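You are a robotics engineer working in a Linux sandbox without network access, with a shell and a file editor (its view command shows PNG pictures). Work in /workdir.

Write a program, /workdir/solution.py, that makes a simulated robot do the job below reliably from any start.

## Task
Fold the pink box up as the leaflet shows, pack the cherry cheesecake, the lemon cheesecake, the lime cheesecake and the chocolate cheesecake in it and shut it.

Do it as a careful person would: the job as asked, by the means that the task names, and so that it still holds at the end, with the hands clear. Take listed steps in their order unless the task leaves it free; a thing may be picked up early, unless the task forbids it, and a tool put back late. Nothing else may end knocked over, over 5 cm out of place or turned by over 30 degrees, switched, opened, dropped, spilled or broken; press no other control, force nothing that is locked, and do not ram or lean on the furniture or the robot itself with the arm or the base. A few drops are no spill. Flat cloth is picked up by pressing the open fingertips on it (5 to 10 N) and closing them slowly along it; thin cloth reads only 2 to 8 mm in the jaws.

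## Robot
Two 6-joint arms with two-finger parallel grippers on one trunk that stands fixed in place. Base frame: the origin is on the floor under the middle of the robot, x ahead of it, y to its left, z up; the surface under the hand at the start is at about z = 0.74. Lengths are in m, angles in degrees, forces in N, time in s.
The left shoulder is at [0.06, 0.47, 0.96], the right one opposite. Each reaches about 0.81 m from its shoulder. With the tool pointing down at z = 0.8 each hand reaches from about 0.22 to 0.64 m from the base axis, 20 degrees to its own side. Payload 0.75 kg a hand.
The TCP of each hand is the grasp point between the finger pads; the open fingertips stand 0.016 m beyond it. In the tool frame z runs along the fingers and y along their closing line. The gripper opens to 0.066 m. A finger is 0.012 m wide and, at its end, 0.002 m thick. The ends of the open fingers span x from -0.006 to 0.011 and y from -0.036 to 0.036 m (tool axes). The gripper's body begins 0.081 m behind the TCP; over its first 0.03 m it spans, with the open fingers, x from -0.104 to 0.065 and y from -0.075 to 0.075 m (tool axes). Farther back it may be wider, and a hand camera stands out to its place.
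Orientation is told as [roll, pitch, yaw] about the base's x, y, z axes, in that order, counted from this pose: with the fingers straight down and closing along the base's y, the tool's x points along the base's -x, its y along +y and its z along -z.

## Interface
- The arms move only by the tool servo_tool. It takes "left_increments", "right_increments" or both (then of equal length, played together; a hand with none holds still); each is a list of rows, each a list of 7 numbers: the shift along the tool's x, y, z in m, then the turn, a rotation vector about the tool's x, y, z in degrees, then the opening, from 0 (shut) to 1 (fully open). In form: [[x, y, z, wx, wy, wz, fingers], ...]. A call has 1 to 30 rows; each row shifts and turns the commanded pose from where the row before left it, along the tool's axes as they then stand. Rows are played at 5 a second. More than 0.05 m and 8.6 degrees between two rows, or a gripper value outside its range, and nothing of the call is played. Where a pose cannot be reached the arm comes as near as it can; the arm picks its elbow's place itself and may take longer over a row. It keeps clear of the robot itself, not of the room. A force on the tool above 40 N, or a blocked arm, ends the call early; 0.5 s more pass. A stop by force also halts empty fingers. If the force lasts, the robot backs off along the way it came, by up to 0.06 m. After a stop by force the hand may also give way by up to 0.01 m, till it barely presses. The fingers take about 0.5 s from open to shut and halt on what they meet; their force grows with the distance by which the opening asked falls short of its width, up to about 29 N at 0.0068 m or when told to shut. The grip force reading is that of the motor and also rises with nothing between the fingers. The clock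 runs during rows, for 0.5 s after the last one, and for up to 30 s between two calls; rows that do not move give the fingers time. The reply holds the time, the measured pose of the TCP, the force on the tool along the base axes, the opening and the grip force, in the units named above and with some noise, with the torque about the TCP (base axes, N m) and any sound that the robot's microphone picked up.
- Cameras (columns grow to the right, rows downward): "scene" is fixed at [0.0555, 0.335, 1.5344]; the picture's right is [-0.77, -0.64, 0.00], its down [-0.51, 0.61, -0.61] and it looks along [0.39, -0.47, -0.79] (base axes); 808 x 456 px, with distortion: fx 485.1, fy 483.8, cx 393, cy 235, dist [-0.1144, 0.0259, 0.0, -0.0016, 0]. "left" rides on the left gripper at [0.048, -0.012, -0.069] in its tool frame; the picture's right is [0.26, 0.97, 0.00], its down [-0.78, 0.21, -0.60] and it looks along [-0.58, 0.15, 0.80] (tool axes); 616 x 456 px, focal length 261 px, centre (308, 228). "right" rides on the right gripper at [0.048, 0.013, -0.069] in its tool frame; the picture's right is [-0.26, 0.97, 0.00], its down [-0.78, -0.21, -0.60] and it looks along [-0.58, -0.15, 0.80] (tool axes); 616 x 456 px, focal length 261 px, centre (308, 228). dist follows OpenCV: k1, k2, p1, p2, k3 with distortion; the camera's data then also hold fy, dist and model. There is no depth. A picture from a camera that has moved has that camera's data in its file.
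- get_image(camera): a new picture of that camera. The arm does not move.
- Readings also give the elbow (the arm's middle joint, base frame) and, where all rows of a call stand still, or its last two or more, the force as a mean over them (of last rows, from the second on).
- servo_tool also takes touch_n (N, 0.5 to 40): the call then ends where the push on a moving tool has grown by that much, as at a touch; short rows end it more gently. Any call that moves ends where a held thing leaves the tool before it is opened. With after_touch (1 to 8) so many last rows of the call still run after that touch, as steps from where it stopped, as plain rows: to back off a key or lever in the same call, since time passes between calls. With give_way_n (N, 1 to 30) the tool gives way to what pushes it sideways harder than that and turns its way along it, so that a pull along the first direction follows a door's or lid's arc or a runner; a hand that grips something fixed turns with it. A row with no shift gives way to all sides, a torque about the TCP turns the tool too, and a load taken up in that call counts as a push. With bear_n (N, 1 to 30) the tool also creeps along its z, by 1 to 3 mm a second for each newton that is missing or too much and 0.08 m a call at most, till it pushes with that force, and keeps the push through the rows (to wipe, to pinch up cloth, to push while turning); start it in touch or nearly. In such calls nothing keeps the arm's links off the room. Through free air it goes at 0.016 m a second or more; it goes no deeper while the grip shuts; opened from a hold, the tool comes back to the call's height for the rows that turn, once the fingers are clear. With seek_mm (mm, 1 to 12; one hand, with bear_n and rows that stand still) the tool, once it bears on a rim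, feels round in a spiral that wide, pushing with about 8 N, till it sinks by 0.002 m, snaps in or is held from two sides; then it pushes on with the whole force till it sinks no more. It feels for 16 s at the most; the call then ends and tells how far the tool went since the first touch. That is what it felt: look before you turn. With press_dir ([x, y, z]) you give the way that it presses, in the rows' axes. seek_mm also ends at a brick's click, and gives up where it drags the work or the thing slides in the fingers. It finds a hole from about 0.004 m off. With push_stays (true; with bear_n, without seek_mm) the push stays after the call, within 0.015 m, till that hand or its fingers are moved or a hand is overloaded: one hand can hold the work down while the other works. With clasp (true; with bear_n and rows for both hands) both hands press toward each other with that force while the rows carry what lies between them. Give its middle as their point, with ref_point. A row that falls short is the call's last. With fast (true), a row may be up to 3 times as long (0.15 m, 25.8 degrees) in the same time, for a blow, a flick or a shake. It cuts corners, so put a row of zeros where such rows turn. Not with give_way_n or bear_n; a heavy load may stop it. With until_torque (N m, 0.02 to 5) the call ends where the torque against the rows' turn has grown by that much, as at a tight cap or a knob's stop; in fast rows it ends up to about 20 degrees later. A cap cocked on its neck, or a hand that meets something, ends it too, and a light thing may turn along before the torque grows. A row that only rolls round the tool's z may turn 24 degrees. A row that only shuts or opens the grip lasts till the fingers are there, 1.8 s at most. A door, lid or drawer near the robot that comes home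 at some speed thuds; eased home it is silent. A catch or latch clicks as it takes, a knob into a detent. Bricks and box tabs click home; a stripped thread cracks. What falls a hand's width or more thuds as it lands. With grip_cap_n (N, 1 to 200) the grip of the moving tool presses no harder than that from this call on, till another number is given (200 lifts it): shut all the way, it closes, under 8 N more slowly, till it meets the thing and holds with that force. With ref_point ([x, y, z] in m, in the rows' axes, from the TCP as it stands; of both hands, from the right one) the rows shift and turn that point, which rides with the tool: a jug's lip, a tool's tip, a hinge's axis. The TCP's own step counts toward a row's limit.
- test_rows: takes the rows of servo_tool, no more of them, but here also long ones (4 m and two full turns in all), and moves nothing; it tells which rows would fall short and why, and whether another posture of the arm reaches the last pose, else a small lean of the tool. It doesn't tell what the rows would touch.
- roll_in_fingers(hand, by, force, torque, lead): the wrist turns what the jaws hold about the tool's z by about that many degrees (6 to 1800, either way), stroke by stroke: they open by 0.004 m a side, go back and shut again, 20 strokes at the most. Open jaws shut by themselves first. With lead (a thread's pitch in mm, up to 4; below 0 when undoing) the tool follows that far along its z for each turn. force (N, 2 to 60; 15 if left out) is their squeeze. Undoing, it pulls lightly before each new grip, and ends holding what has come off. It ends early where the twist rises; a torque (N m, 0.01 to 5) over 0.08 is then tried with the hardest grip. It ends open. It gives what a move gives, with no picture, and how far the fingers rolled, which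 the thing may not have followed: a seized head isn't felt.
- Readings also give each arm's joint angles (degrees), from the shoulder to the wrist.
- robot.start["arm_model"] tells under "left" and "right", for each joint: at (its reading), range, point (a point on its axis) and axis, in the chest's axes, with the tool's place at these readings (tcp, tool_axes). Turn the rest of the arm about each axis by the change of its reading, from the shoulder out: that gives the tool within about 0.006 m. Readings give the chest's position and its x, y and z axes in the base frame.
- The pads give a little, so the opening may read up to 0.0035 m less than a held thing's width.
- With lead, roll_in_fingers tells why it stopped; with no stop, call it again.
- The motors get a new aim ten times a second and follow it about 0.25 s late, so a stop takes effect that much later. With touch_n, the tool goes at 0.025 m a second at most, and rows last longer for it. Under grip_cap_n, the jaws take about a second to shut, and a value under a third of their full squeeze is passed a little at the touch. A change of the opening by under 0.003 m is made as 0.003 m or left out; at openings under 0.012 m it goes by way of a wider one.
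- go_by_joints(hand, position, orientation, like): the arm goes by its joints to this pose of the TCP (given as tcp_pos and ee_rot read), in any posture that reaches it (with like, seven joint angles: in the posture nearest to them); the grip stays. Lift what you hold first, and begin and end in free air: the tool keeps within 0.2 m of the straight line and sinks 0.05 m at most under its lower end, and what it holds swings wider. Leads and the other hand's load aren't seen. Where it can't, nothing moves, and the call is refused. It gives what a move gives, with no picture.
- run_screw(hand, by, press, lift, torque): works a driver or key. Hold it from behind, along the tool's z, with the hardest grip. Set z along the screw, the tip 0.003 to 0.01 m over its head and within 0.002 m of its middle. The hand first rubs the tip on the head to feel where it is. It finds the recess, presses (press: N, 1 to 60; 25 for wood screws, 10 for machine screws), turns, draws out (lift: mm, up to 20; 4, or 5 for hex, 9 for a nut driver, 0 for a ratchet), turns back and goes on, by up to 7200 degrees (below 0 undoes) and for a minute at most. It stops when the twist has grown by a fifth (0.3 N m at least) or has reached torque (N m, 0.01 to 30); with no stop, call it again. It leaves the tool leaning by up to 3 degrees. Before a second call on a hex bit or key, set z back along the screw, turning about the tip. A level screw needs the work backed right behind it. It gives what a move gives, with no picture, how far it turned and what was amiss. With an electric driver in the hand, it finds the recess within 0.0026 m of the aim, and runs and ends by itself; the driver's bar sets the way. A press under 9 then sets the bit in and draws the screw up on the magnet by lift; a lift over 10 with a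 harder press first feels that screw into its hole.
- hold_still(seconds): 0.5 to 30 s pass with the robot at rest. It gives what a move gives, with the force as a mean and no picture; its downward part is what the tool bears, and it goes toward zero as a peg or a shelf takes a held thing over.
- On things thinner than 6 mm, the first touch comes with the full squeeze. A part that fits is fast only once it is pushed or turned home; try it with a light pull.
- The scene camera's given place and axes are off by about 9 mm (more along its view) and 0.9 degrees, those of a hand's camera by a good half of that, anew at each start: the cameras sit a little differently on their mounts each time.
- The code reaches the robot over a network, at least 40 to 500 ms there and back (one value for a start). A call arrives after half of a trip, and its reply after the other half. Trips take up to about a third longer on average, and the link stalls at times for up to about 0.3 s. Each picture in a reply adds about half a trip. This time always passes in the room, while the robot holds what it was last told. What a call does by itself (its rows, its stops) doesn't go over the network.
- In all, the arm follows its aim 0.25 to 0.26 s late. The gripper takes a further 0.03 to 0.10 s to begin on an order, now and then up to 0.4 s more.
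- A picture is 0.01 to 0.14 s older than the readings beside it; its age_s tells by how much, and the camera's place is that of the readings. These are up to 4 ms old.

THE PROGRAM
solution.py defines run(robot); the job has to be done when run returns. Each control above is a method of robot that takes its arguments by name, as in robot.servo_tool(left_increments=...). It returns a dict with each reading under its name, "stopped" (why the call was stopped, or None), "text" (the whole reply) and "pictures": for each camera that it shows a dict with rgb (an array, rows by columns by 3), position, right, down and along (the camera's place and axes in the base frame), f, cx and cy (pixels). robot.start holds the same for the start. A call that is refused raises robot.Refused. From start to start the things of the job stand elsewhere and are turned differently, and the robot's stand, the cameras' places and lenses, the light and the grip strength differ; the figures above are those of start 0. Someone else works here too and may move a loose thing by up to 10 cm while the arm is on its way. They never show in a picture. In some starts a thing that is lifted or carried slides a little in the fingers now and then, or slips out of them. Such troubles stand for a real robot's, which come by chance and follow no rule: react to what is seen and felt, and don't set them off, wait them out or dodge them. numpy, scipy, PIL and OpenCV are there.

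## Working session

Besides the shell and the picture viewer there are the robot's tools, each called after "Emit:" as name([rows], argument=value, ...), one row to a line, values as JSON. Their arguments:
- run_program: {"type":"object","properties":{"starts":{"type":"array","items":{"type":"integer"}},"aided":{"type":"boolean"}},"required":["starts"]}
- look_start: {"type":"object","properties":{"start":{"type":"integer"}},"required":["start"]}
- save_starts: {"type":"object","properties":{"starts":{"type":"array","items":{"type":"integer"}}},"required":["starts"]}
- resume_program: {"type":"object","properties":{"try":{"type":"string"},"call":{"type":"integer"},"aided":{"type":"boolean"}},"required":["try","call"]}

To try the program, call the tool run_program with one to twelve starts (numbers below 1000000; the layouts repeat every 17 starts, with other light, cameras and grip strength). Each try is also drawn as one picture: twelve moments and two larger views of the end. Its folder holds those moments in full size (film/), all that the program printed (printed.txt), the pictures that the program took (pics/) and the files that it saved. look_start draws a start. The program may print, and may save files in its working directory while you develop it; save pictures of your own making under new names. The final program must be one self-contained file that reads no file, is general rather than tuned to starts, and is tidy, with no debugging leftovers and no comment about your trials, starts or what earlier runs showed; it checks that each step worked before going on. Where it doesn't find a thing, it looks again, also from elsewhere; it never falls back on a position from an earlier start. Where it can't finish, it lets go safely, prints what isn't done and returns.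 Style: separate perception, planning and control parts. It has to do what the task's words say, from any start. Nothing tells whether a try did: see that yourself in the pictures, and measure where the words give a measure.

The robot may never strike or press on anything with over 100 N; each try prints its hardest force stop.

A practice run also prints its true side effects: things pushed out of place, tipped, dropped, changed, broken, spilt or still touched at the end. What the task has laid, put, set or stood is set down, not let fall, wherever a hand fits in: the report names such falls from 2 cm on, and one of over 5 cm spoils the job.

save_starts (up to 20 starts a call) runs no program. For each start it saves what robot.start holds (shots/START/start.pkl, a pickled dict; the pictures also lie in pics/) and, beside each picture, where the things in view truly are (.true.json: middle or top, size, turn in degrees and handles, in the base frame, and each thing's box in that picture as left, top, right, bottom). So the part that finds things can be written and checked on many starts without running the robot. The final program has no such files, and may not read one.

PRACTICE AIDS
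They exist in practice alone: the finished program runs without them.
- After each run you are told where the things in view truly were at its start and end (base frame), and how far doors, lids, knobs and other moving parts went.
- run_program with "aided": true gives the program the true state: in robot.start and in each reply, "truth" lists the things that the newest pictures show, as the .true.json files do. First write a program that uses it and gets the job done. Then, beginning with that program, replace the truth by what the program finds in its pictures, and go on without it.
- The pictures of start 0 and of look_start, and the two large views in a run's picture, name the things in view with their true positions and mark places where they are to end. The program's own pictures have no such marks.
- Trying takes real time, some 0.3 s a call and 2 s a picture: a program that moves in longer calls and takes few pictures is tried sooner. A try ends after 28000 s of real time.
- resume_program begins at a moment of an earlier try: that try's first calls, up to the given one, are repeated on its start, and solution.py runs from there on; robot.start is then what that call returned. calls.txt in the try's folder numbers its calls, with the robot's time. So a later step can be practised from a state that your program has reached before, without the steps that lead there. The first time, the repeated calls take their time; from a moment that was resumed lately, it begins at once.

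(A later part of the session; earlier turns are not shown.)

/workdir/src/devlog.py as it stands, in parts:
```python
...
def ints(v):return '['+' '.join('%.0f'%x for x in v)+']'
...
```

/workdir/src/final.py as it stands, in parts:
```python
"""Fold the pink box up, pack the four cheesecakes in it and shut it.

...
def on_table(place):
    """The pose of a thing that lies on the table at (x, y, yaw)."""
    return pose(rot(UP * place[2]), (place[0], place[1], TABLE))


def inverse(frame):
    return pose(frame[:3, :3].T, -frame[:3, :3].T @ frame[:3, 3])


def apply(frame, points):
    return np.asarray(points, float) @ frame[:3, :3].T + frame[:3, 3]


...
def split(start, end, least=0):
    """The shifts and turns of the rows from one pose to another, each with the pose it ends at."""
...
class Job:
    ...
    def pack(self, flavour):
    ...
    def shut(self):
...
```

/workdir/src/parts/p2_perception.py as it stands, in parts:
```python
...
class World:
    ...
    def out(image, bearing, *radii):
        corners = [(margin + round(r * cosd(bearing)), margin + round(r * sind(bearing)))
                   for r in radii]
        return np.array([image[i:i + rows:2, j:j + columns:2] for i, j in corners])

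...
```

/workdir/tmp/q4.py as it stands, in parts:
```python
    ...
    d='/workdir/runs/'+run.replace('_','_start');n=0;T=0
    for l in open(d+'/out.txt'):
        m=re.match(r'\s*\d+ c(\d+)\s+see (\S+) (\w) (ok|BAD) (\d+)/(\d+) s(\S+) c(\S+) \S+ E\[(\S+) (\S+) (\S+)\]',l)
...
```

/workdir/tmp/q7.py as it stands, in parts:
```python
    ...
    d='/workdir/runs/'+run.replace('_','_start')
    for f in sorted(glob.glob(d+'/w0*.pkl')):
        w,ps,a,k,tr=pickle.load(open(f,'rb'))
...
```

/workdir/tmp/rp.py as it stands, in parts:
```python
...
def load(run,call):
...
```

```bash
cd /workdir/tmp; cat > q10.py <<'E'
from rp import *
for d in sorted(glob.glob('/workdir/runs/06[12]_*')):
    fs=sorted(glob.glob(d+'/w0*.pkl'));L=[l for l in open(d+'/out.txt') if 'inhand' in l]
    if not L:continue
    c=int([l for l in open(d+'/out.txt') if 'see pack.see_cake' in l or 'see shut.inspect' in l][3].split()[1][1:])
    w,ps,a,k,tr=pickle.load(open(f'{d}/w{c:04d}.pkl','rb'));b=[t for t in tr if t['name']=='pink box']
    if not b:continue
    B=on_table(np.r_[b[0]['centre'][:2],np.radians(b[0]['yaw'])])
    print(d[-11:],' '.join(t['name'][:3]+ints(apply(inverse(B),np.array(t['centre']))[:2]*1e3) for t in tr if t['name'].endswith('cheesecake')),' inhand',' '.join(' '.join(l.split('inhand')[1].split()[:5]).replace('share ','') for l in L))
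E
python3 q10.py
```

```text
061_start18 lem[-29 -23] lim[33 37] cho[-28 36]  inhand [-1 -1 -1] 0.18 [-2 -1 1] 0.17 [2 -3 0] 0.12 [0 3 2] 0.15
061_start24 che[34 -21] lem[-28 -22] lim[34 33] cho[-29 37]  inhand [-3 -1 1] 0.15 [-0 -1 1] 0.20 [-0 -1 -0] 0.17 [-1 2 1] 0.15
061_start31 che[-30 36] lem[32 35] lim[-31 -21] cho[29 -22]  inhand [-1 5 2] 0.10 [1 -4 -0] 0.12 [-1 2 2] 0.23 [1 -1 1] 0.18
062_start19 che[34 -22] lem[-28 -22] lim[31 36] cho[-29 38]  inhand [-1 1 1] 0.22 [-1 1 -1] 0.22 [-1 -2 -0] 0.15 [-2 2 -1] 0.15
062_start22 che[32 -22] lem[-29 -22] lim[32 35] cho[-31 37]  inhand [0 -1 -1] 0.17 [3 -3 1] 0.13 [1 -0 -0] 0.15 [2 1 -1] 0.17
062_start27 che[-30 39] lem[31 39] lim[-33 -21] cho[31 -23]  inhand [-1 3 3] 0.17 [-2 4 -1] 0.15 [-5 3 4] 0.30 [-2 -0 2] 0.18
062_start32 che[29 -23] lem[-33 -23] lim[31 34] cho[-30 33]  inhand [-0 0 0] 0.20 [-2 2 2] 0.20 [2 -0 -1] 0.12 [-0 2 -0] 0.17
062_start34 che[32 -22] lem[-30 -22] lim[31 33] cho[-30 37]  inhand [3 0 -1] 0.23 [1 0 -0] 0.23 [0 1 -0] 0.18 [1 -0 -0] 0.18
062_start37 che[-31 36] lem[31 35] lim[-32 -19] cho[29 -24]  inhand [1 -0 -0] 0.17 [2 -0 -0] 0.13 [-0 1 4] 0.23 [1 2 2] 0.20
062_start40 che[32 -24] lem[-29 -21] lim[33 33] cho[-28 37]  inhand [-1 -0 2] 0.18 [-3 -0 5] 0.28 [1 1 -0] 0.10 [-0 -1 -0] 0.15
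```

```bash
cd /workdir; wc -l src/parts/*; cat src/parts/p5_job.py
```

```text
   350 src/parts/p1_models.py
   666 src/parts/p2_perception.py
   634 src/parts/p3_planning.py
   270 src/parts/p4_control.py
   696 src/parts/p5_job.py
  2616 total


# ==================================================================================================
# The job: each step looks, acts and checks; after a setback it is taken up again from what is seen
# ==================================================================================================

class Job:
    """The steps of the leaflet, the packing and the shutting."""

    TRIES = 8

    def __init__(self, robot):
        self.rig = Rig(robot)
        self.world, self.planner = self.rig.world, self.rig.planner
        self.uncalibrated = set(HANDS)
        self.pins = {}                       # hand -> the key with which it presses the card down
        self.doubts = {}                     # fold -> its range, while its angle is unconfirmed
        self.locked = False
        self.confirmed = False               # whether the wide view outweighs a close one that fails
        self.spots = list(SPOTS)             # those that are still free
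        self.tried = Counter()               # how often each cake has been reached for
        self.taken_from = None               # the key at which the cake in the hand was taken

    def steps(self):
        step = functools.partial
        return [('find the box and the cakes', self.survey),
                ('raise the two sides', self.raise_sides),
                ('fold the four ears', self.fold_ears),
                ('raise the front wall', self.raise_front),
                ('roll the inner wall over the ears', self.roll_front),
                ('raise the back wall', self.raise_back),
                ('fold the wings and the flap', self.fold_wings),
                *[(f'pack the {flavour} cheesecake', step(self.pack, flavour)) for flavour in FLAVOURS],
                ('shut the box', self.shut)]

    def run(self):
        steps = self.steps()
        for number, (title, action) in enumerate(steps):
            if not self.persist(title, action):
                self.withdraw()
                print('Not done:', '; '.join(title for title, _ in steps[number:]))
                return
        self.withdraw()
        print('The box is folded, packed and shut.')

    def persist(self, title, action):
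        for attempt in range(self.TRIES):
            self.confirmed = attempt >= self.TRIES // 2
            try:
                if attempt:
                    self.recover()
                action()
                return True
            except Setback as setback:
                print(f'{title}: {setback}')
        return False

    # ---- Looking ---------------------------------------------------------------------------------

    def look(self, camera):
        picture = self.rig.look(camera)
        if camera in self.uncalibrated and self.rig.gap(camera) > OPEN - 12 \
                and self.world.fit_mount(picture):
            self.uncalibrated.discard(camera)
        return picture

    def glance(self, hand):
        """Check the box from close by just before acting; returns the picture."""
        before, picture = self.world.place, self.look(hand)
        self.world.nudge(1, 0.3)
        if not self.world.follow([picture]) and not self.confirmed:
            raise Setback('the box is not as it was last seen')
        if norm(self.world.place[:2] - before[:2]) > 0.025:
            raise Setback('the box has moved')
        return picture

    def aim(self, hand):
        """The box frame after a glance."""
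        self.glance(hand)
        return self.world.box

    def inspect(self, hand, view):
        """Find the box's place and its doubtful folds from a viewpoint, or else from others."""
        self.go_to_view(hand, view)
        if not self.world.follow([self.look(hand)], self.doubts, anywhere=True):
            self.search_box()
        self.doubts = {}

    def go_to_view(self, hand, view):
        """Go to a viewpoint in the box frame, or as near to it as the arm reaches."""
        key = view.on(self.world.box)
        back = unit((self.rig.arms[hand].kinematics.shoulder - key.tip) * [1, 1, 0])
        options = [key.shifted(*back * distance) for distance in range(0, 200, 25)]
        self.rig.travel(hand, options[self.planner.choose(hand, [[k] for k in options], np.eye(4))[0]])

    def search_box(self):
        self.release()
        for left, right in zip(TABLE_VIEWS['left'], TABLE_VIEWS['right']):
            self.rig.travel('right', right)
            self.rig.travel('left', left)
            pictures = [self.look(camera) for camera in ('right', 'left', 'scene')]
            if self.world.follow(pictures, self.doubts, anywhere=True):
                self.rig.travel('left', LEFT_PARK)
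                return
        raise Setback('the box is not to be seen')

    def survey(self):
        rig, world = self.rig, self.world
        for left, right in zip(TABLE_VIEWS['left'], TABLE_VIEWS['right']):
            rig.jump('right', right)
            rig.jump('left', left)
            scene = self.look('scene')
            if world.find_blank([self.look('right'), scene]):
                break
        else:
            raise Setback('the flat box is not to be seen')
        self.inspect('right', ABOVE_BASE)
        picture = self.look('left')
        world.align(picture)
        world.board = find_board([(p, world.camera(p)[0]) for p in (picture, scene)])
        self.search_cakes(FLAVOURS)
        rig.travel('left', LEFT_PARK)

    def search_cakes(self, wanted):
        """Look the table over, and the box once it is a tray, until these cakes have been seen."""
        world, best = self.world, {}
        views = TABLE_VIEWS['left'] + [ABOVE_TRAY.on(world.box)] * self.locked
        for view in views[:1] + views[:0:-1]:
            self.go_to_view('left', view.on(inverse(world.box)))
            picture = self.look('left')
            world.follow([picture])
            camera = world.camera(picture)[0]
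            packed = [apply(world.box, top) for top in world.packed.values()]
            for height in (BOARD_SIZE[2] + CAKE_HEIGHT, CAKE_HEIGHT):
                for sighting in find_cakes(picture, camera, TABLE + height * MM):
                    flavour = flavour_of(sighting.tint)
                    if flavour in wanted and sighting.score > best.get(flavour, 0) \
                            and all(norm(sighting.top - top) > 0.025 for top in packed):
                        best[flavour] = sighting.score
                        world.cakes[flavour] = fit_rim(picture, camera, sighting.top)[0]
            if len(best) == len(wanted):
                return
        raise Setback('no cheesecake seen of ' + ', '.join(set(wanted) - set(best)))

    # ---- Holding the box down, letting go and moving it ------------------------------------------

    def pin(self, hand, options, force):
        """Press the card on the table with a hand's fingertips, unless it already does so."""
        if any(self.pins.get(hand) is option for option in options):
            return
        self.release(hand)
        key = self.planner.pick(hand, options)
        self.rig.travel(hand, key.raised(65).jaws(OPEN), self.world.box)
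        box = self.aim(hand)
        self.rig.approach(hand, key.raised(9), box)
        self.pins[hand] = key
        self.rig.move(box, step=4, **{hand: [key.pressing(4), key.pressing(force)]})

    def release(self, *hands):
        """Take these hands, or both, off the card that they press."""
        for hand in hands or HANDS:
            if self.pins.pop(hand, None):
                goal = self.rig.goal[hand]
                self.rig.move(step=15, **{hand: [goal, goal.raised(85)]})

    def let_go(self):
        """Open the working hand and draw it back, then take the other one off the card."""
        if self.world.held is not None:
            self.put_back()
        for hand in HANDS:
            goal = self.rig.goal[hand]
            if hand not in self.pins and goal.tip[2] < TABLE + 0.14:
                wider = goal.jaws(min(OPEN, self.rig.gap(hand) + 16), rows=3)
                self.rig.move(step=12, grip=Rig.FULL_GRIP,
                              **{hand: [wider, self.planner.retreat(hand, wider)]})
        self.release()
        self.world.nudge(8, 3)

    def recover(self):
        self.let_go()
        if self.world.cakes:
            self.rig.travel('left', LEFT_PARK)
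            self.inspect('right', ABOVE_LID if self.locked else ABOVE_BASE)

    def withdraw(self):
        """Leave the hands empty and clear of everything."""
        for action in (self.let_go, lambda: self.rig.travel('left', LEFT_PARK),
                       lambda: self.rig.travel('right', TABLE_VIEWS['right'][0])):
            try:
                action()
            except Setback as setback:
                print(f'withdraw: {setback}')

    def bring_box(self, name, *later):
        """See to it that the box lies where a stage can be done, and later ones too if possible."""
        for _ in range(3):
            if self.planner.suits(name):
                return
            holds = [CREASES[side].astride(self.world.angle(side)) for side in ('side_r', 'side_l')
                     if self.world.angle(side) > 60]
            places = self.planner.places_near(name, turning=bool(holds))
            place, slack = self.planner.station((name, *later), places)
            if later and slack < 0.002:
                place, slack = self.planner.station([name], places)
            if place is None:
                raise Setback('there is no room to move the box within reach')
            if norm((place - self.world.place) * [1, 1, 0.15]) < 0.008:
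                return
            self.release()
            holds = [key for key in holds if self.planner.can_slide('right', key, place)]
            if self.locked:
                self.slide_by_front(place)
            elif holds:
                self.slide_by_side(place, holds[0])
            else:
                self.drag(place)

    def way_to(self, place):
        """Box frames from where the box lies to a place."""
        count = int(norm((place - self.world.place) * [1, 1, 0.2]) / 0.01) + 2
        return [on_table(p) for p in np.linspace(self.world.place, place, count)[1:]]

    def drag(self, place):
        """Draw the flat blank along under two fingertips."""
        self.pin('right', BASE_PINS['right'], 9)
        key = self.pins['right'].pressing(9)
        pull = 4 * unit(np.r_[place[:2] - self.world.place[:2], 0])
        keys = [key.on(box) for box in self.way_to(np.r_[place[:2], self.world.place[2]])]
        self.rig.move(right=[replace(k, force=k.force + pull) for k in keys])
        self.world.nudge(15, 6, np.r_[place[:2], self.world.place[2]])
        self.release()
        self.inspect('right', ABOVE_BASE)

    def slide_by_side(self, place, key):
        rig, world = self.rig, self.world
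        rig.travel('left', LEFT_PARK)
        rig.travel('right', key.backed(50), world.box)
        rig.approach('right', key, self.aim('right'))
        rig.grasp('right', 'the card', (0.8, 6))
        way = self.way_to(place)
        rig.move(right=[key.jaws(0).on(box) for box in way])
        world.nudge(8, 3, place)
        rig.move(way[-1], step=15, right=[key.jaws(40, rows=3), key.backed(60)])
        self.inspect('right', ABOVE_BASE)

    def grip_front(self, grip):
        """Take the finished front wall between the left fingers."""
        rig = self.rig
        key = self.planner.pick('left', [on_wall(22, 36, tilt) for tilt in (6, 10, 14)])
        self.inspect('left', BEFORE_FRONT)
        rig.travel('left', key.raised(55), self.world.box)
        rig.approach('left', key, self.aim('left'))
        rig.grasp('left', 'the front wall', (6, 16), grip, rest=3)
        return key

    def slide_by_front(self, place):
        key = self.grip_front(8)
        way = self.way_to(place)
        self.rig.move(left=[key.jaws(0).on(box) for box in way])
        self.world.nudge(6, 2, place)
        self.rig.move(way[-1], step=15, grip=Rig.FULL_GRIP, left=[key.jaws(36, rows=3), key.raised(70)])
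        self.inspect('left', BEFORE_FRONT)

    # ---- Folding ---------------------------------------------------------------------------------

    def stand(self, crease, inset, roll):
        """Set the standing finger on the card; returns the box frame as the finger felt it."""
        rig, box, key = self.rig, self.world.box, crease.key(inset, roll, OPEN)
        rig.approach('right', key.raised(7), box, tolerance=1)
        rig.move(box, step=3, right=[key.raised(1), key.pressing(5)])
        box = pose(position=np.clip(rig.error('right'), -0.004, 0.004)) @ box
        rig.rebase('right', key.on(box))
        return box

    def pinch(self, crease, target):
        """Pinch a panel's edge once, and fold it as far towards a target as the hold allows."""
        rig, world, name = self.rig, self.world, crease.hinges[0]
        fold = max(0, world.angle(*crease.hinges))
        above = crease.key(*crease.start(fold), OPEN).raised(crease.length * sind(fold) + 25)
        rig.travel('right', above, world.box)
        self.glance('right')
        fold = max(0, world.angle(*crease.hinges))
        inset, roll = crease.start(fold)
        box = self.stand(crease, inset, roll)
        self.doubts[name] = 0, 110
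        world.nudge(8, 2)
        world.loosen(1 + fold / 10, *[ear for ear in EARS if ear.endswith(name[-2:])])
        try:
            if fold - roll < 22:
                self.lift_edge(crease, inset, crease.lifting(inset, fold, roll), box)
            else:
                stages = crease.bending(inset, fold, roll, target)
                self.bend_panel(crease, inset, stages, box, 30 if stages[-1][0] == target else 1)
        except Slipped:
            world.loosen(15, name)
        finally:
            self.unpinch(crease, inset, box)

    def lift_edge(self, crease, inset, stages, box):
        """Squeeze a low panel's edge lightly and take it up by rolling the hand."""
        rig, rest, press = self.rig, crease.rest(stages[-1][0]), crease.LIFTING_PRESS
        self.world.expect(8, **{crease.hinges[0]: rest})
        keys = [crease.touching(inset, stage, press, 3).jaws(0) for stage in stages]
        rig.move(right=rig.goal['right'].pressing(press))
        rig.move(box, rest=3, grip=11 if stages[0][0] < crease.FLAT else 8, right=keys[0].jaws(0, 4))
        if rig.gap('right') < crease.width(inset, *stages[0]) - 12:
            raise Setback("the finger missed the card's edge")
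        rig.arms['right'].holding = True
        rig.move(box, rest=4, right=keys[1:])
        rig.arms['right'].holding = False
        rig.move(box, right=[crease.touching(inset, stage, 16, 2).jaws(0)
                             for stage in stages[::-2] if stage[0] > rest])

    def bend_panel(self, crease, inset, stages, box, held):
< truncated lines 322-401 >
...):
            raise Setback('an ear has sprung back')

    def raise_front(self):
        rig, world = self.rig, self.world
        if world.angle('front') > 25:
            return
        self.crease_up('inner', ('front', 'roll'), ABOVE_FRONT, 60, 16, 14)
        self.bring_box('front', 'roll')
        self.pin('right', BASE_PINS['right'], 19)
        (above, low), wedge, away = front_scoop()
        rig.travel('left', above, world.box)
        box = self.aim('left')
        rig.approach('left', low, box)
        self.doubts.update(front=(0, 70), inner=(0, 60))
        rig.move(box, step=7, rest=4, left=wedge)
        rig.move(box, step=12, left=away)
        world.expect(6, front=35)
        world.loosen(4, 'inner', *EARS[::3])
        world.nudge(3, 1)
        self.inspect('left', BEFORE_FRONT)
        if world.angle('front') < 25:
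            raise Setback('the front wall did not come up')

    def roll_front(self):
        rig, world = self.rig, self.world
        if not self.locked:
            self.bring_box('roll')
            self.pin('right', BASE_PINS['right'], 19)
            rolls = [front_roll(tilt) for tilt in (30, 32, 34, 37, 40)]
            chosen = self.planner.choose('left', [sum(roll, []) for roll in rolls], world.box, 0)[0]
            begin, peck, ease, level, down = rolls[chosen]
            rig.clicks = 0
            rig.travel('left', begin[0].backed(25), world.box)
            box = self.aim('left')
            self.doubts.update(front=(0, 95), top=(0, 90), inner=(0, 130))
            rig.approach('left', begin, box)
            world.expect(15, front=55, top=15, inner=60)
            rig.move(box, step=7, rest=12, left=peck)
            rig.move(box, step=10, left=ease)
            rig.move(box, step=6, rest=3, left=level)
            rig.move(box, step=4, rest=3, left=down)
            self.release('right')
            self.lock(self.draw_in())
        self.rig.travel('right', ABOVE_LID, world.box)
        self.inspect('left', BEFORE_FRONT)
        if abs(world.angle('front') - 90) > 10:
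            self.locked = False
            raise Setback('the front wall does not stand')

    def draw_in(self):
        """Draw the box nearer by the half-rolled wall while the left hand comes upright."""
        place = self.planner.station(['lock'], self.planner.places_ahead('lock'), 0.008)[0]
        if place is None:
            raise Setback('there is no room to draw the box within reach')
        half = on_table((self.world.place + place) / 2)
        self.rig.move(step=8, turn=3, grip=Rig.FULL_GRIP, left=[
            straddling(-72, 27, 18, 17, x=ASIDE).on(half),
            straddling(-73, 22, 9, 14, x=ASIDE).on(on_table(place))])
        self.world.nudge(4, 1, place)
        return self.world.box

    def lock(self, box):
        """Close the double wall and drive its tabs into their slots."""
        rig, world = self.rig, self.world
        world.expect(5, front=90, top=45, inner=120, side_l=87, side_r=87)
        rig.move(box, step=2, rest=3, left=on_wall(20, 0, 8, ASIDE).jaws(0, rows=3))
        for tilt in (0, -6):
            if not rig.clicks and 13.5 < rig.gap('left') < 28:
                self.lever_inner_wall(box, tilt)
        if not rig.clicks and 6 < rig.gap('left') < 14:
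            self.press_ridge(box)
        if not rig.clicks:
            world.expect(15, front=70, top=40, inner=90)
            raise Setback('the tabs did not click')
        self.locked = True
        world.expect(1, front=90, side_l=89, side_r=89, **dict.fromkeys(EARS, 90))
        world.expect(3, top=77, inner=102)
        self.doubts = {'front': (40, 95)}
        wide = on_wall(17, 28, 8, ASIDE)
        rig.move(box, step=15, left=[wide.jaws(28, rows=3), wide.raised(60)])

    def lever_inner_wall(self, box, least_tilt):
        """Shut an inner wall whose tabs have run aground: the inner finger lifts it as it pushes."""
        levers = [wall_lever(tilt) for tilt in range(least_tilt, 7, 3)]
        down, shut = levers[self.planner.choose('left', [down for down, _ in levers], box, -0.003)[0]]
        self.rig.move(box, step=4, left=down)
        self.rig.move(box, step=2, rest=3, left=shut)

    def press_ridge(self, box):
        """Press on the closed wall's top, with the jaws just tight enough to guide the tabs."""
        rig = self.rig
        rig.travel('right', on_ridge(-10, 100), box)
        rig.move(box, step=14, right=[on_ridge(-76, 75), on_ridge(-76, 62)])
        for force, width in ((14, 7), (24, 7), (24, 9), (24, 0), *[(26, 10), (26, 0)] * 3):
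            if not rig.clicks:
                rig.move(box, step=2, rest=3, right=on_ridge(-75, 53, force),
                         left=on_wall(17, width, 8, ASIDE).jaws(width, rows=3).pressing(6))
        rig.move(box, step=12, right=[on_ridge(-75, 56), on_ridge(-70, 75), on_ridge(0, 110)])

    def raise_back(self):
        """Tip the box so that the right hand gets under the lid, and swing lid and back wall up."""
        rig, world = self.rig, self.world
        if world.angle('back') > 25:
            return
        self.bring_box('back', 'wings')
        self.inspect('right', ABOVE_LID)
        wall = self.grip_front(Rig.FULL_GRIP).jaws(0)
        box = world.box
        self.doubts.update(back=(0, 70), lid=(-10, 40))
        rig.travel('right', beyond_flap(345, 30), box)
        rig.move(box, turn=4, left=[wall.on(tipped(part * TIPPING)) for part in np.arange(1, 5) / 4])
        rig.move(box, step=12, right=beyond_flap(288, 22))
        rig.move(box, left=[wall.on(tipped(angle)) for angle in np.linspace(TIPPING, 0, 8)[1:]],
                 right=[under_flap(40 - angle, 0).on(tipped(angle))
                        for angle in np.linspace(TIPPING, 0, 8)[1:]])
        world.expect(8, back=36, lid=10)
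        world.nudge(4, 1.5)
        rig.move(box, rest=3, right=[under_flap(angle, 8) for angle in range(41, 91, 7)])
        rig.move(box, rest=18, right=[under_flap(91, angle) for angle in (15, 22, 30)])
        rig.move(box, right=[under_flap(91, 20), under_flap(91, 10),
                             *[under_flap(angle, 5) for angle in range(85, 29, -8)],
                             behind(280, 125), beyond_flap(360, 90)])
        rig.move(box, step=15, left=[wall.jaws(30, rows=3), wall.jaws(30).raised(60)])
        self.inspect('right', ABOVE_LID)
        if world.angle('back') < 25:
            raise Setback('the back wall did not come up')

    def fold_wings(self):
        def unfolded():
            return [name for name in (*WINGS, 'flap') if self.world.angle(name) < TWISTS[name].least]

        for name in unfolded():
            self.bring_box('wings')
            self.pin('left', BASE_PINS['left'], 15)
            self.doubts.update(back=(0, 60), lid=(-10, 40))
            self.twist(name)
            if name == 'flap':
                self.world.expect(6, back=min(self.world.angle('back'), 19))
            self.world.loosen(4, 'back', 'lid', name)
            self.inspect('right', ABOVE_LID)
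        if unfolded():
            raise Setback('a wing or the flap has sprung back')
        self.release()

    # ---- Packing and shutting --------------------------------------------------------------------

    def see_cake(self, flavour, near, reach):
        """The middle of a cake's top, seen by the left hand within reach of a point; or None."""
        picture = self.look('left')
        self.world.follow([picture])
        camera = self.world.camera(picture)[0]
        guesses = [s.top for s in find_cakes(picture, camera, near[2], near[:2] - reach - 0.03,
                                             near[:2] + reach + 0.03) if flavour_of(s.tint) == flavour]
        for guess in guesses + [near]:
            top, share = fit_rim(picture, camera, guess)
            if share > 0.4 and norm(top[:2] - near[:2]) < reach:
                return top
        return None

    def pack(self, flavour):
        rig, world = self.rig, self.world
        waiting = [name for name in FLAVOURS if name not in world.packed]
        self.bring_box('pack')
        if self.tried[flavour] or not world.packed:
            self.search_cakes(waiting)
        self.tried[flavour] += 1

        # Far cakes have to be held with leaning fingers, which suits the back row.
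        shoulder = rig.arms['left'].kinematics.shoulder
        waiting.sort(key=lambda name: -norm(world.cakes[name] - shoulder))
        spot = self.spots[waiting.index(flavour)]
        least = self.planner.spot_tilt(spot)
        tilt = self.take_cake(flavour, least)
        self.place_cake(on_cake(spot_top(spot), max(least, min(tilt, most_tilt(spot))), 90, 0))
        top = self.see_cake(flavour, apply(world.box, spot_top(spot)),
                            0.008 if self.tried[flavour] < 2 else 0.015)
        if top is None:
            raise Setback('the cake is not on its spot')
        world.packed[flavour] = apply(inverse(world.box), top)
        self.spots.remove(spot)

    def take_cake(self, flavour, least_tilt):
        """Lift a cake with a light grip; returns the fingers' tilt."""
        rig, world = self.rig, self.world
        grasp, top = self.planner.cake_grasp(flavour, least_tilt), world.cakes[flavour]
        rig.travel('left', on_cake(top, *grasp).raised(60))
        for height, reach in ((28, 0.03), (0, 0.01)):
            top = self.see_cake(flavour, top, reach)
            if top is None:
                raise Setback('the cake is not where it was seen')
            world.cakes[flavour] = top
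            key = on_cake(top, *grasp)
            if height:
                rig.approach('left', key.raised(height), tolerance=1.5)
        rig.move(step=8, free=True, left=key)
        rig.grasp('left', 'the cake', (34, 50), grip=4, rest=8)
        del world.cakes[flavour]
        self.taken_from, world.held = key.jaws(0), inverse(key.pose) @ pose(position=top)
        rig.move(step=12, left=self.taken_from.raised(45))
        return grasp[0]

    def place_cake(self, key):
        """Carry the cake to a key in the box, allowing for how it is seen to sit in the fingers."""
        rig, world = self.rig, self.world
        rig.travel('left', key.raised(65), world.box, lowest=73)
        picture = self.glance('left')
        if rig.gap('left') < 30:
            raise Setback('the cake slipped from the fingers')
        cake = world.tool('left') @ world.held
        top, share = fit_rim(picture, world.camera(picture)[0], cake[:3, 3], cake[:3, 2])
        slid = np.clip((top - cake[:3, 3]) @ world.box[:3, :3] / MM, -8, 8) * (share > 0.3)
        key = key.shifted(*-slid)
        rig.approach('left', key.raised(35), world.box, tolerance=2)
        self.set_down(key.on(world.box))
        world.nudge(2, 1)

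    def set_down(self, key):
        rig = self.rig
        rig.move(step=7, rest=2, left=key.raised(-1))
        self.world.held = None
        rig.move(left=key.raised(-1).jaws(55, rows=3))
        rig.move(step=12, left=key.jaws(55).raised(75))

    def put_back(self):
        """Set a cake that is still in the fingers down where it was taken."""
        if self.rig.gap('left') > 30:
            self.rig.travel('left', self.taken_from.raised(40), lowest=73)
            self.set_down(self.taken_from)
        self.world.held = None

    def swing_lid(self):
        """Scoop the lid up from behind and lean it over until the flap hangs above the front wall."""
        rig, world = self.rig, self.world
        box, back, lid = world.box, world.angle('back'), world.angle('lid')
        _, y, z = card_point('lid', 0, 276.2, 0, back=back, lid=lid)
        under = max(12, z - 50)
        rig.travel('right', behind(y + 30, z + 50, OPEN), box)
        rig.move(box, free=True, right=[behind(y + 25, under, OPEN), behind(y - 15, under, OPEN)])
        self.doubts.update(back=(0, 95), lid=(0, 95))
        rig.move(box, step=15, right=[behind_lid(angle, lid, 128, (angle - 90) / 5)
                                      for angle in np.linspace(back, 90, 9)])
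        rig.move(box, step=10, right=[
            behind_lid(90, angle, np.interp(angle, (10, 67), (128, 62)), force=angle / 22)
            for angle in np.linspace(min(lid + 8, 67), 67, 8)])
        world.expect(2, back=89)
        world.expect(4, lid=67)
        world.nudge(4, 1)

    def tuck(self):
        """Bend the flap in behind the front wall and press the lid down; the right hand backs the box."""
        rig, world = self.rig, self.world
        flap = world.angle('flap')
        rig.travel('left', on_flap(23, flap, 30, back=90), world.box)
        box = self.aim('left')
        rig.approach('left', on_flap(23, flap, 8, back=90), box)
        rig.move(box, step=5, left=on_flap(23, flap + 5))
        rig.approach('right', [behind_lid(90, 67, 62, -25), behind(100, 90, OPEN),
                               behind(94, 38, OPEN, at=(5, 0, 0))], box)
        backing = [behind(84, 38, OPEN, force=(0, -force, 0), at=(5, 0, 0)) for force in (1, 2.5)]
        rig.move(box, step=5, right=backing[0])
        self.doubts['flap'] = 0, 110
        rig.move(box, step=5, rest=3, right=backing[1],
                 left=[on_flap(23, angle, force=(angle - 55) / 20) for angle in (70, 80, 90, 100, 106)])
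        rig.move(box, rest=3, left=[on_flap(slope, np.interp(slope, (12, 17), (100, 106)), force=2.5)
                                    for slope in (20, 17, 14, 12)])
        rig.move(box, turn=5, rest=3, left=[on_lid(11, 30, 30, 2), on_lid(10, 10, 32, 2), on_lid(9, 3, 32, 2)])
        rig.move(box, step=4, rest=12, left=[on_lid(5, 3, 32, 3), on_lid(1, 3, 32, 5), on_lid(0, 3, 32, 12)])
        rig.move(box, step=6, left=[on_lid(0, 3, 32, off=5), on_lid(0, 3, 32, off=50)],
                 right=behind(110, 70, OPEN))
        world.expect(2, back=87, lid=92, flap=88)
        world.nudge(4, 1)

    def is_shut(self):
        angle = self.world.angle
        return angle('back') > 80 and angle('back', 'lid') > 174 and angle('flap') > 70

    def shut(self):
        rig, world = self.rig, self.world
        if not self.is_shut():
            self.bring_box('pack')
            self.go_to_view('left', BEFORE_FRONT)
            self.inspect('right', ABOVE_LID)
            self.swing_lid()
            self.inspect('left', BEFORE_FRONT)
            self.tuck()
            self.inspect('left', BEFORE_FRONT)
        if not self.is_shut():
            raise Setback('the lid is not down')
        rig.travel('left', on_front_edge(90), world.box)
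        box = self.aim('left')
        rig.approach('left', on_front_edge(61), box, tolerance=1)
        rig.move(box, step=3, rest=3, left=[on_front_edge(54, 4), on_front_edge(52, 24)])
        rig.wait(25)
        rig.move(box, step=10, left=[on_front_edge(54), on_front_edge(100)])
        self.doubts.update(back=(40, 95), lid=(40, 95))
        self.inspect('left', BEFORE_FRONT)
        if not self.is_shut():
            raise Setback('the lid has come up again')


def run(robot):
    Job(robot).run()
```

```bash
cd /workdir; sed -n 318,405p src/parts/p5_job.py
```

```text
        keys = [replace(rig.goal['right'].on(inverse(box)).pressing(press), rows=3)]
        for fold, roll in stages:
            key, over = crease.touching(inset, (fold, roll), press, 2), fold - roll - 85
            keys.append(key.jaws(key.width - np.clip(1 + over / 10, 1, 1.5)))
        rig.move(box, turn=4, grip=Rig.FULL_GRIP, right=keys)
        rig.wait(held)

        # The jaws answer a row sooner than the arm, so they are told a row later.
        back = [crease.touching(inset, stage, 7) for stage in stages[::-1]
                if stage[0] > rest or stage is stages[-1]]
        rig.move(box, right=[key.jaws(last.width) for last, key in zip(back, back[1:])] + back[-1:])

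    def unpinch(self, crease, inset, box):
        """Open the jaws about the standing finger and lift them off the panel."""
        rig, rest = self.rig, self.world.angle(crease.hinges[0])
        roll = np.degrees(np.arcsin(rig.goal['right'].pose[:3, 2] @ box[:3, :3] @ crease.outward))
        upright = max(0, min(roll, rest - 60))
        width = min(OPEN, max(rig.arms['right'].opening, rig.gap('right')) + 4)
        wider = min(OPEN, max(width, crease.width(inset, rest, upright) + 12))
        loose, clear = crease.key(inset, roll, width), crease.key(inset, upright, wider)
        rig.move(box, step=15, grip=Rig.FULL_GRIP, right=[
            replace(loose.pressing(6), rows=2), loose.raised(4), replace(clear.raised(9), rows=3),
            clear.raised(65)])

    def crease_up(self, name, stages, view, target, enough, least):
        """Pinch a panel until it stays at an angle that is enough, or at last at the least one."""
        crease = CREASES[name]
        for pinches in range(8):
            if self.world.angle(*crease.hinges) > (enough if pinches < 5 else least):
                return
            self.bring_box(*stages)
            self.pinch(crease, target)
            self.inspect('right', view)
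        raise Setback('the panel does not stay up')

    def raise_sides(self):
        """Raise the far side first, unless the box has to be turned for it by the near one."""
        planner, names = self.planner, ['side_l', 'side_r']
        if self.world.angle('side_l') < 5 and not planner.suits('side_l') and planner.station(
                ['side_l'], planner.places_near('side_l', turning=False), 0.002)[1] < 0.002:
            names.reverse()
        for name in names:
            self.crease_up(name, [name], ABOVE_BASE, 143, 81, 76)

    def twist(self, name):
        """Grip a panel by its faces, fold it over and ease it back to where it rests."""
        rig, world, twist = self.rig, self.world, TWISTS[name]
        rig.travel('right', twist.key(world.folds).backed(45).jaws(26), world.box)
        box = self.aim('right')
        folds, rest = world.folds, rest_angle(twist.target, twist.held)
        rig.approach('right', twist.key(folds), box)
        self.doubts[name] = -20, 120
        world.nudge(4, 2)
        rig.grasp('right', 'the card', (0.8, 6))
        world.loosen(30, name)
        rig.move(box, rest=4, right=twist.sweep(folds, world.angle(name)))
        if rig.gap('right') < 0.8:
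            raise Setback('the card slipped from the fingers')
        world.expect(4, **{name: rest})
        if twist.held:
            rig.wait(twist.held)
        back = twist.sweep(folds, rest)[-2::-1]
        rig.move(box, step=12, right=back + [back[-1].jaws(20, rows=3), back[-1].backed(45)])

    def fold_ears(self):
        def open_ears():
            return [ear for ear in EARS if self.world.angle(ear) < TWISTS[ear].least]

        for ear in open_ears():
            self.bring_box('ears', 'front', 'roll')
            self.pin('left', FRONT_PINS[ear[-2:]], 14)
            self.twist(ear)
            self.world.loosen(2, 'side' + ear[-2:])
        self.release()
        self.rig.travel('left', LEFT_PARK)
        self.inspect('right', ABOVE_BASE)
        if open_ears():
            raise Setback('an ear has sprung back')

    def raise_front(self):
        rig, world = self.rig, self.world
        if world.angle('front') > 25:
            return
        self.crease_up('inner', ('front', 'roll'), ABOVE_FRONT, 60, 16, 14)
        self.bring_box('front', 'roll')
        self.pin('right', BASE_PINS['right'], 19)
        (above, low), wedge, away = front_scoop()
        rig.travel('left', above, world.box)
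```

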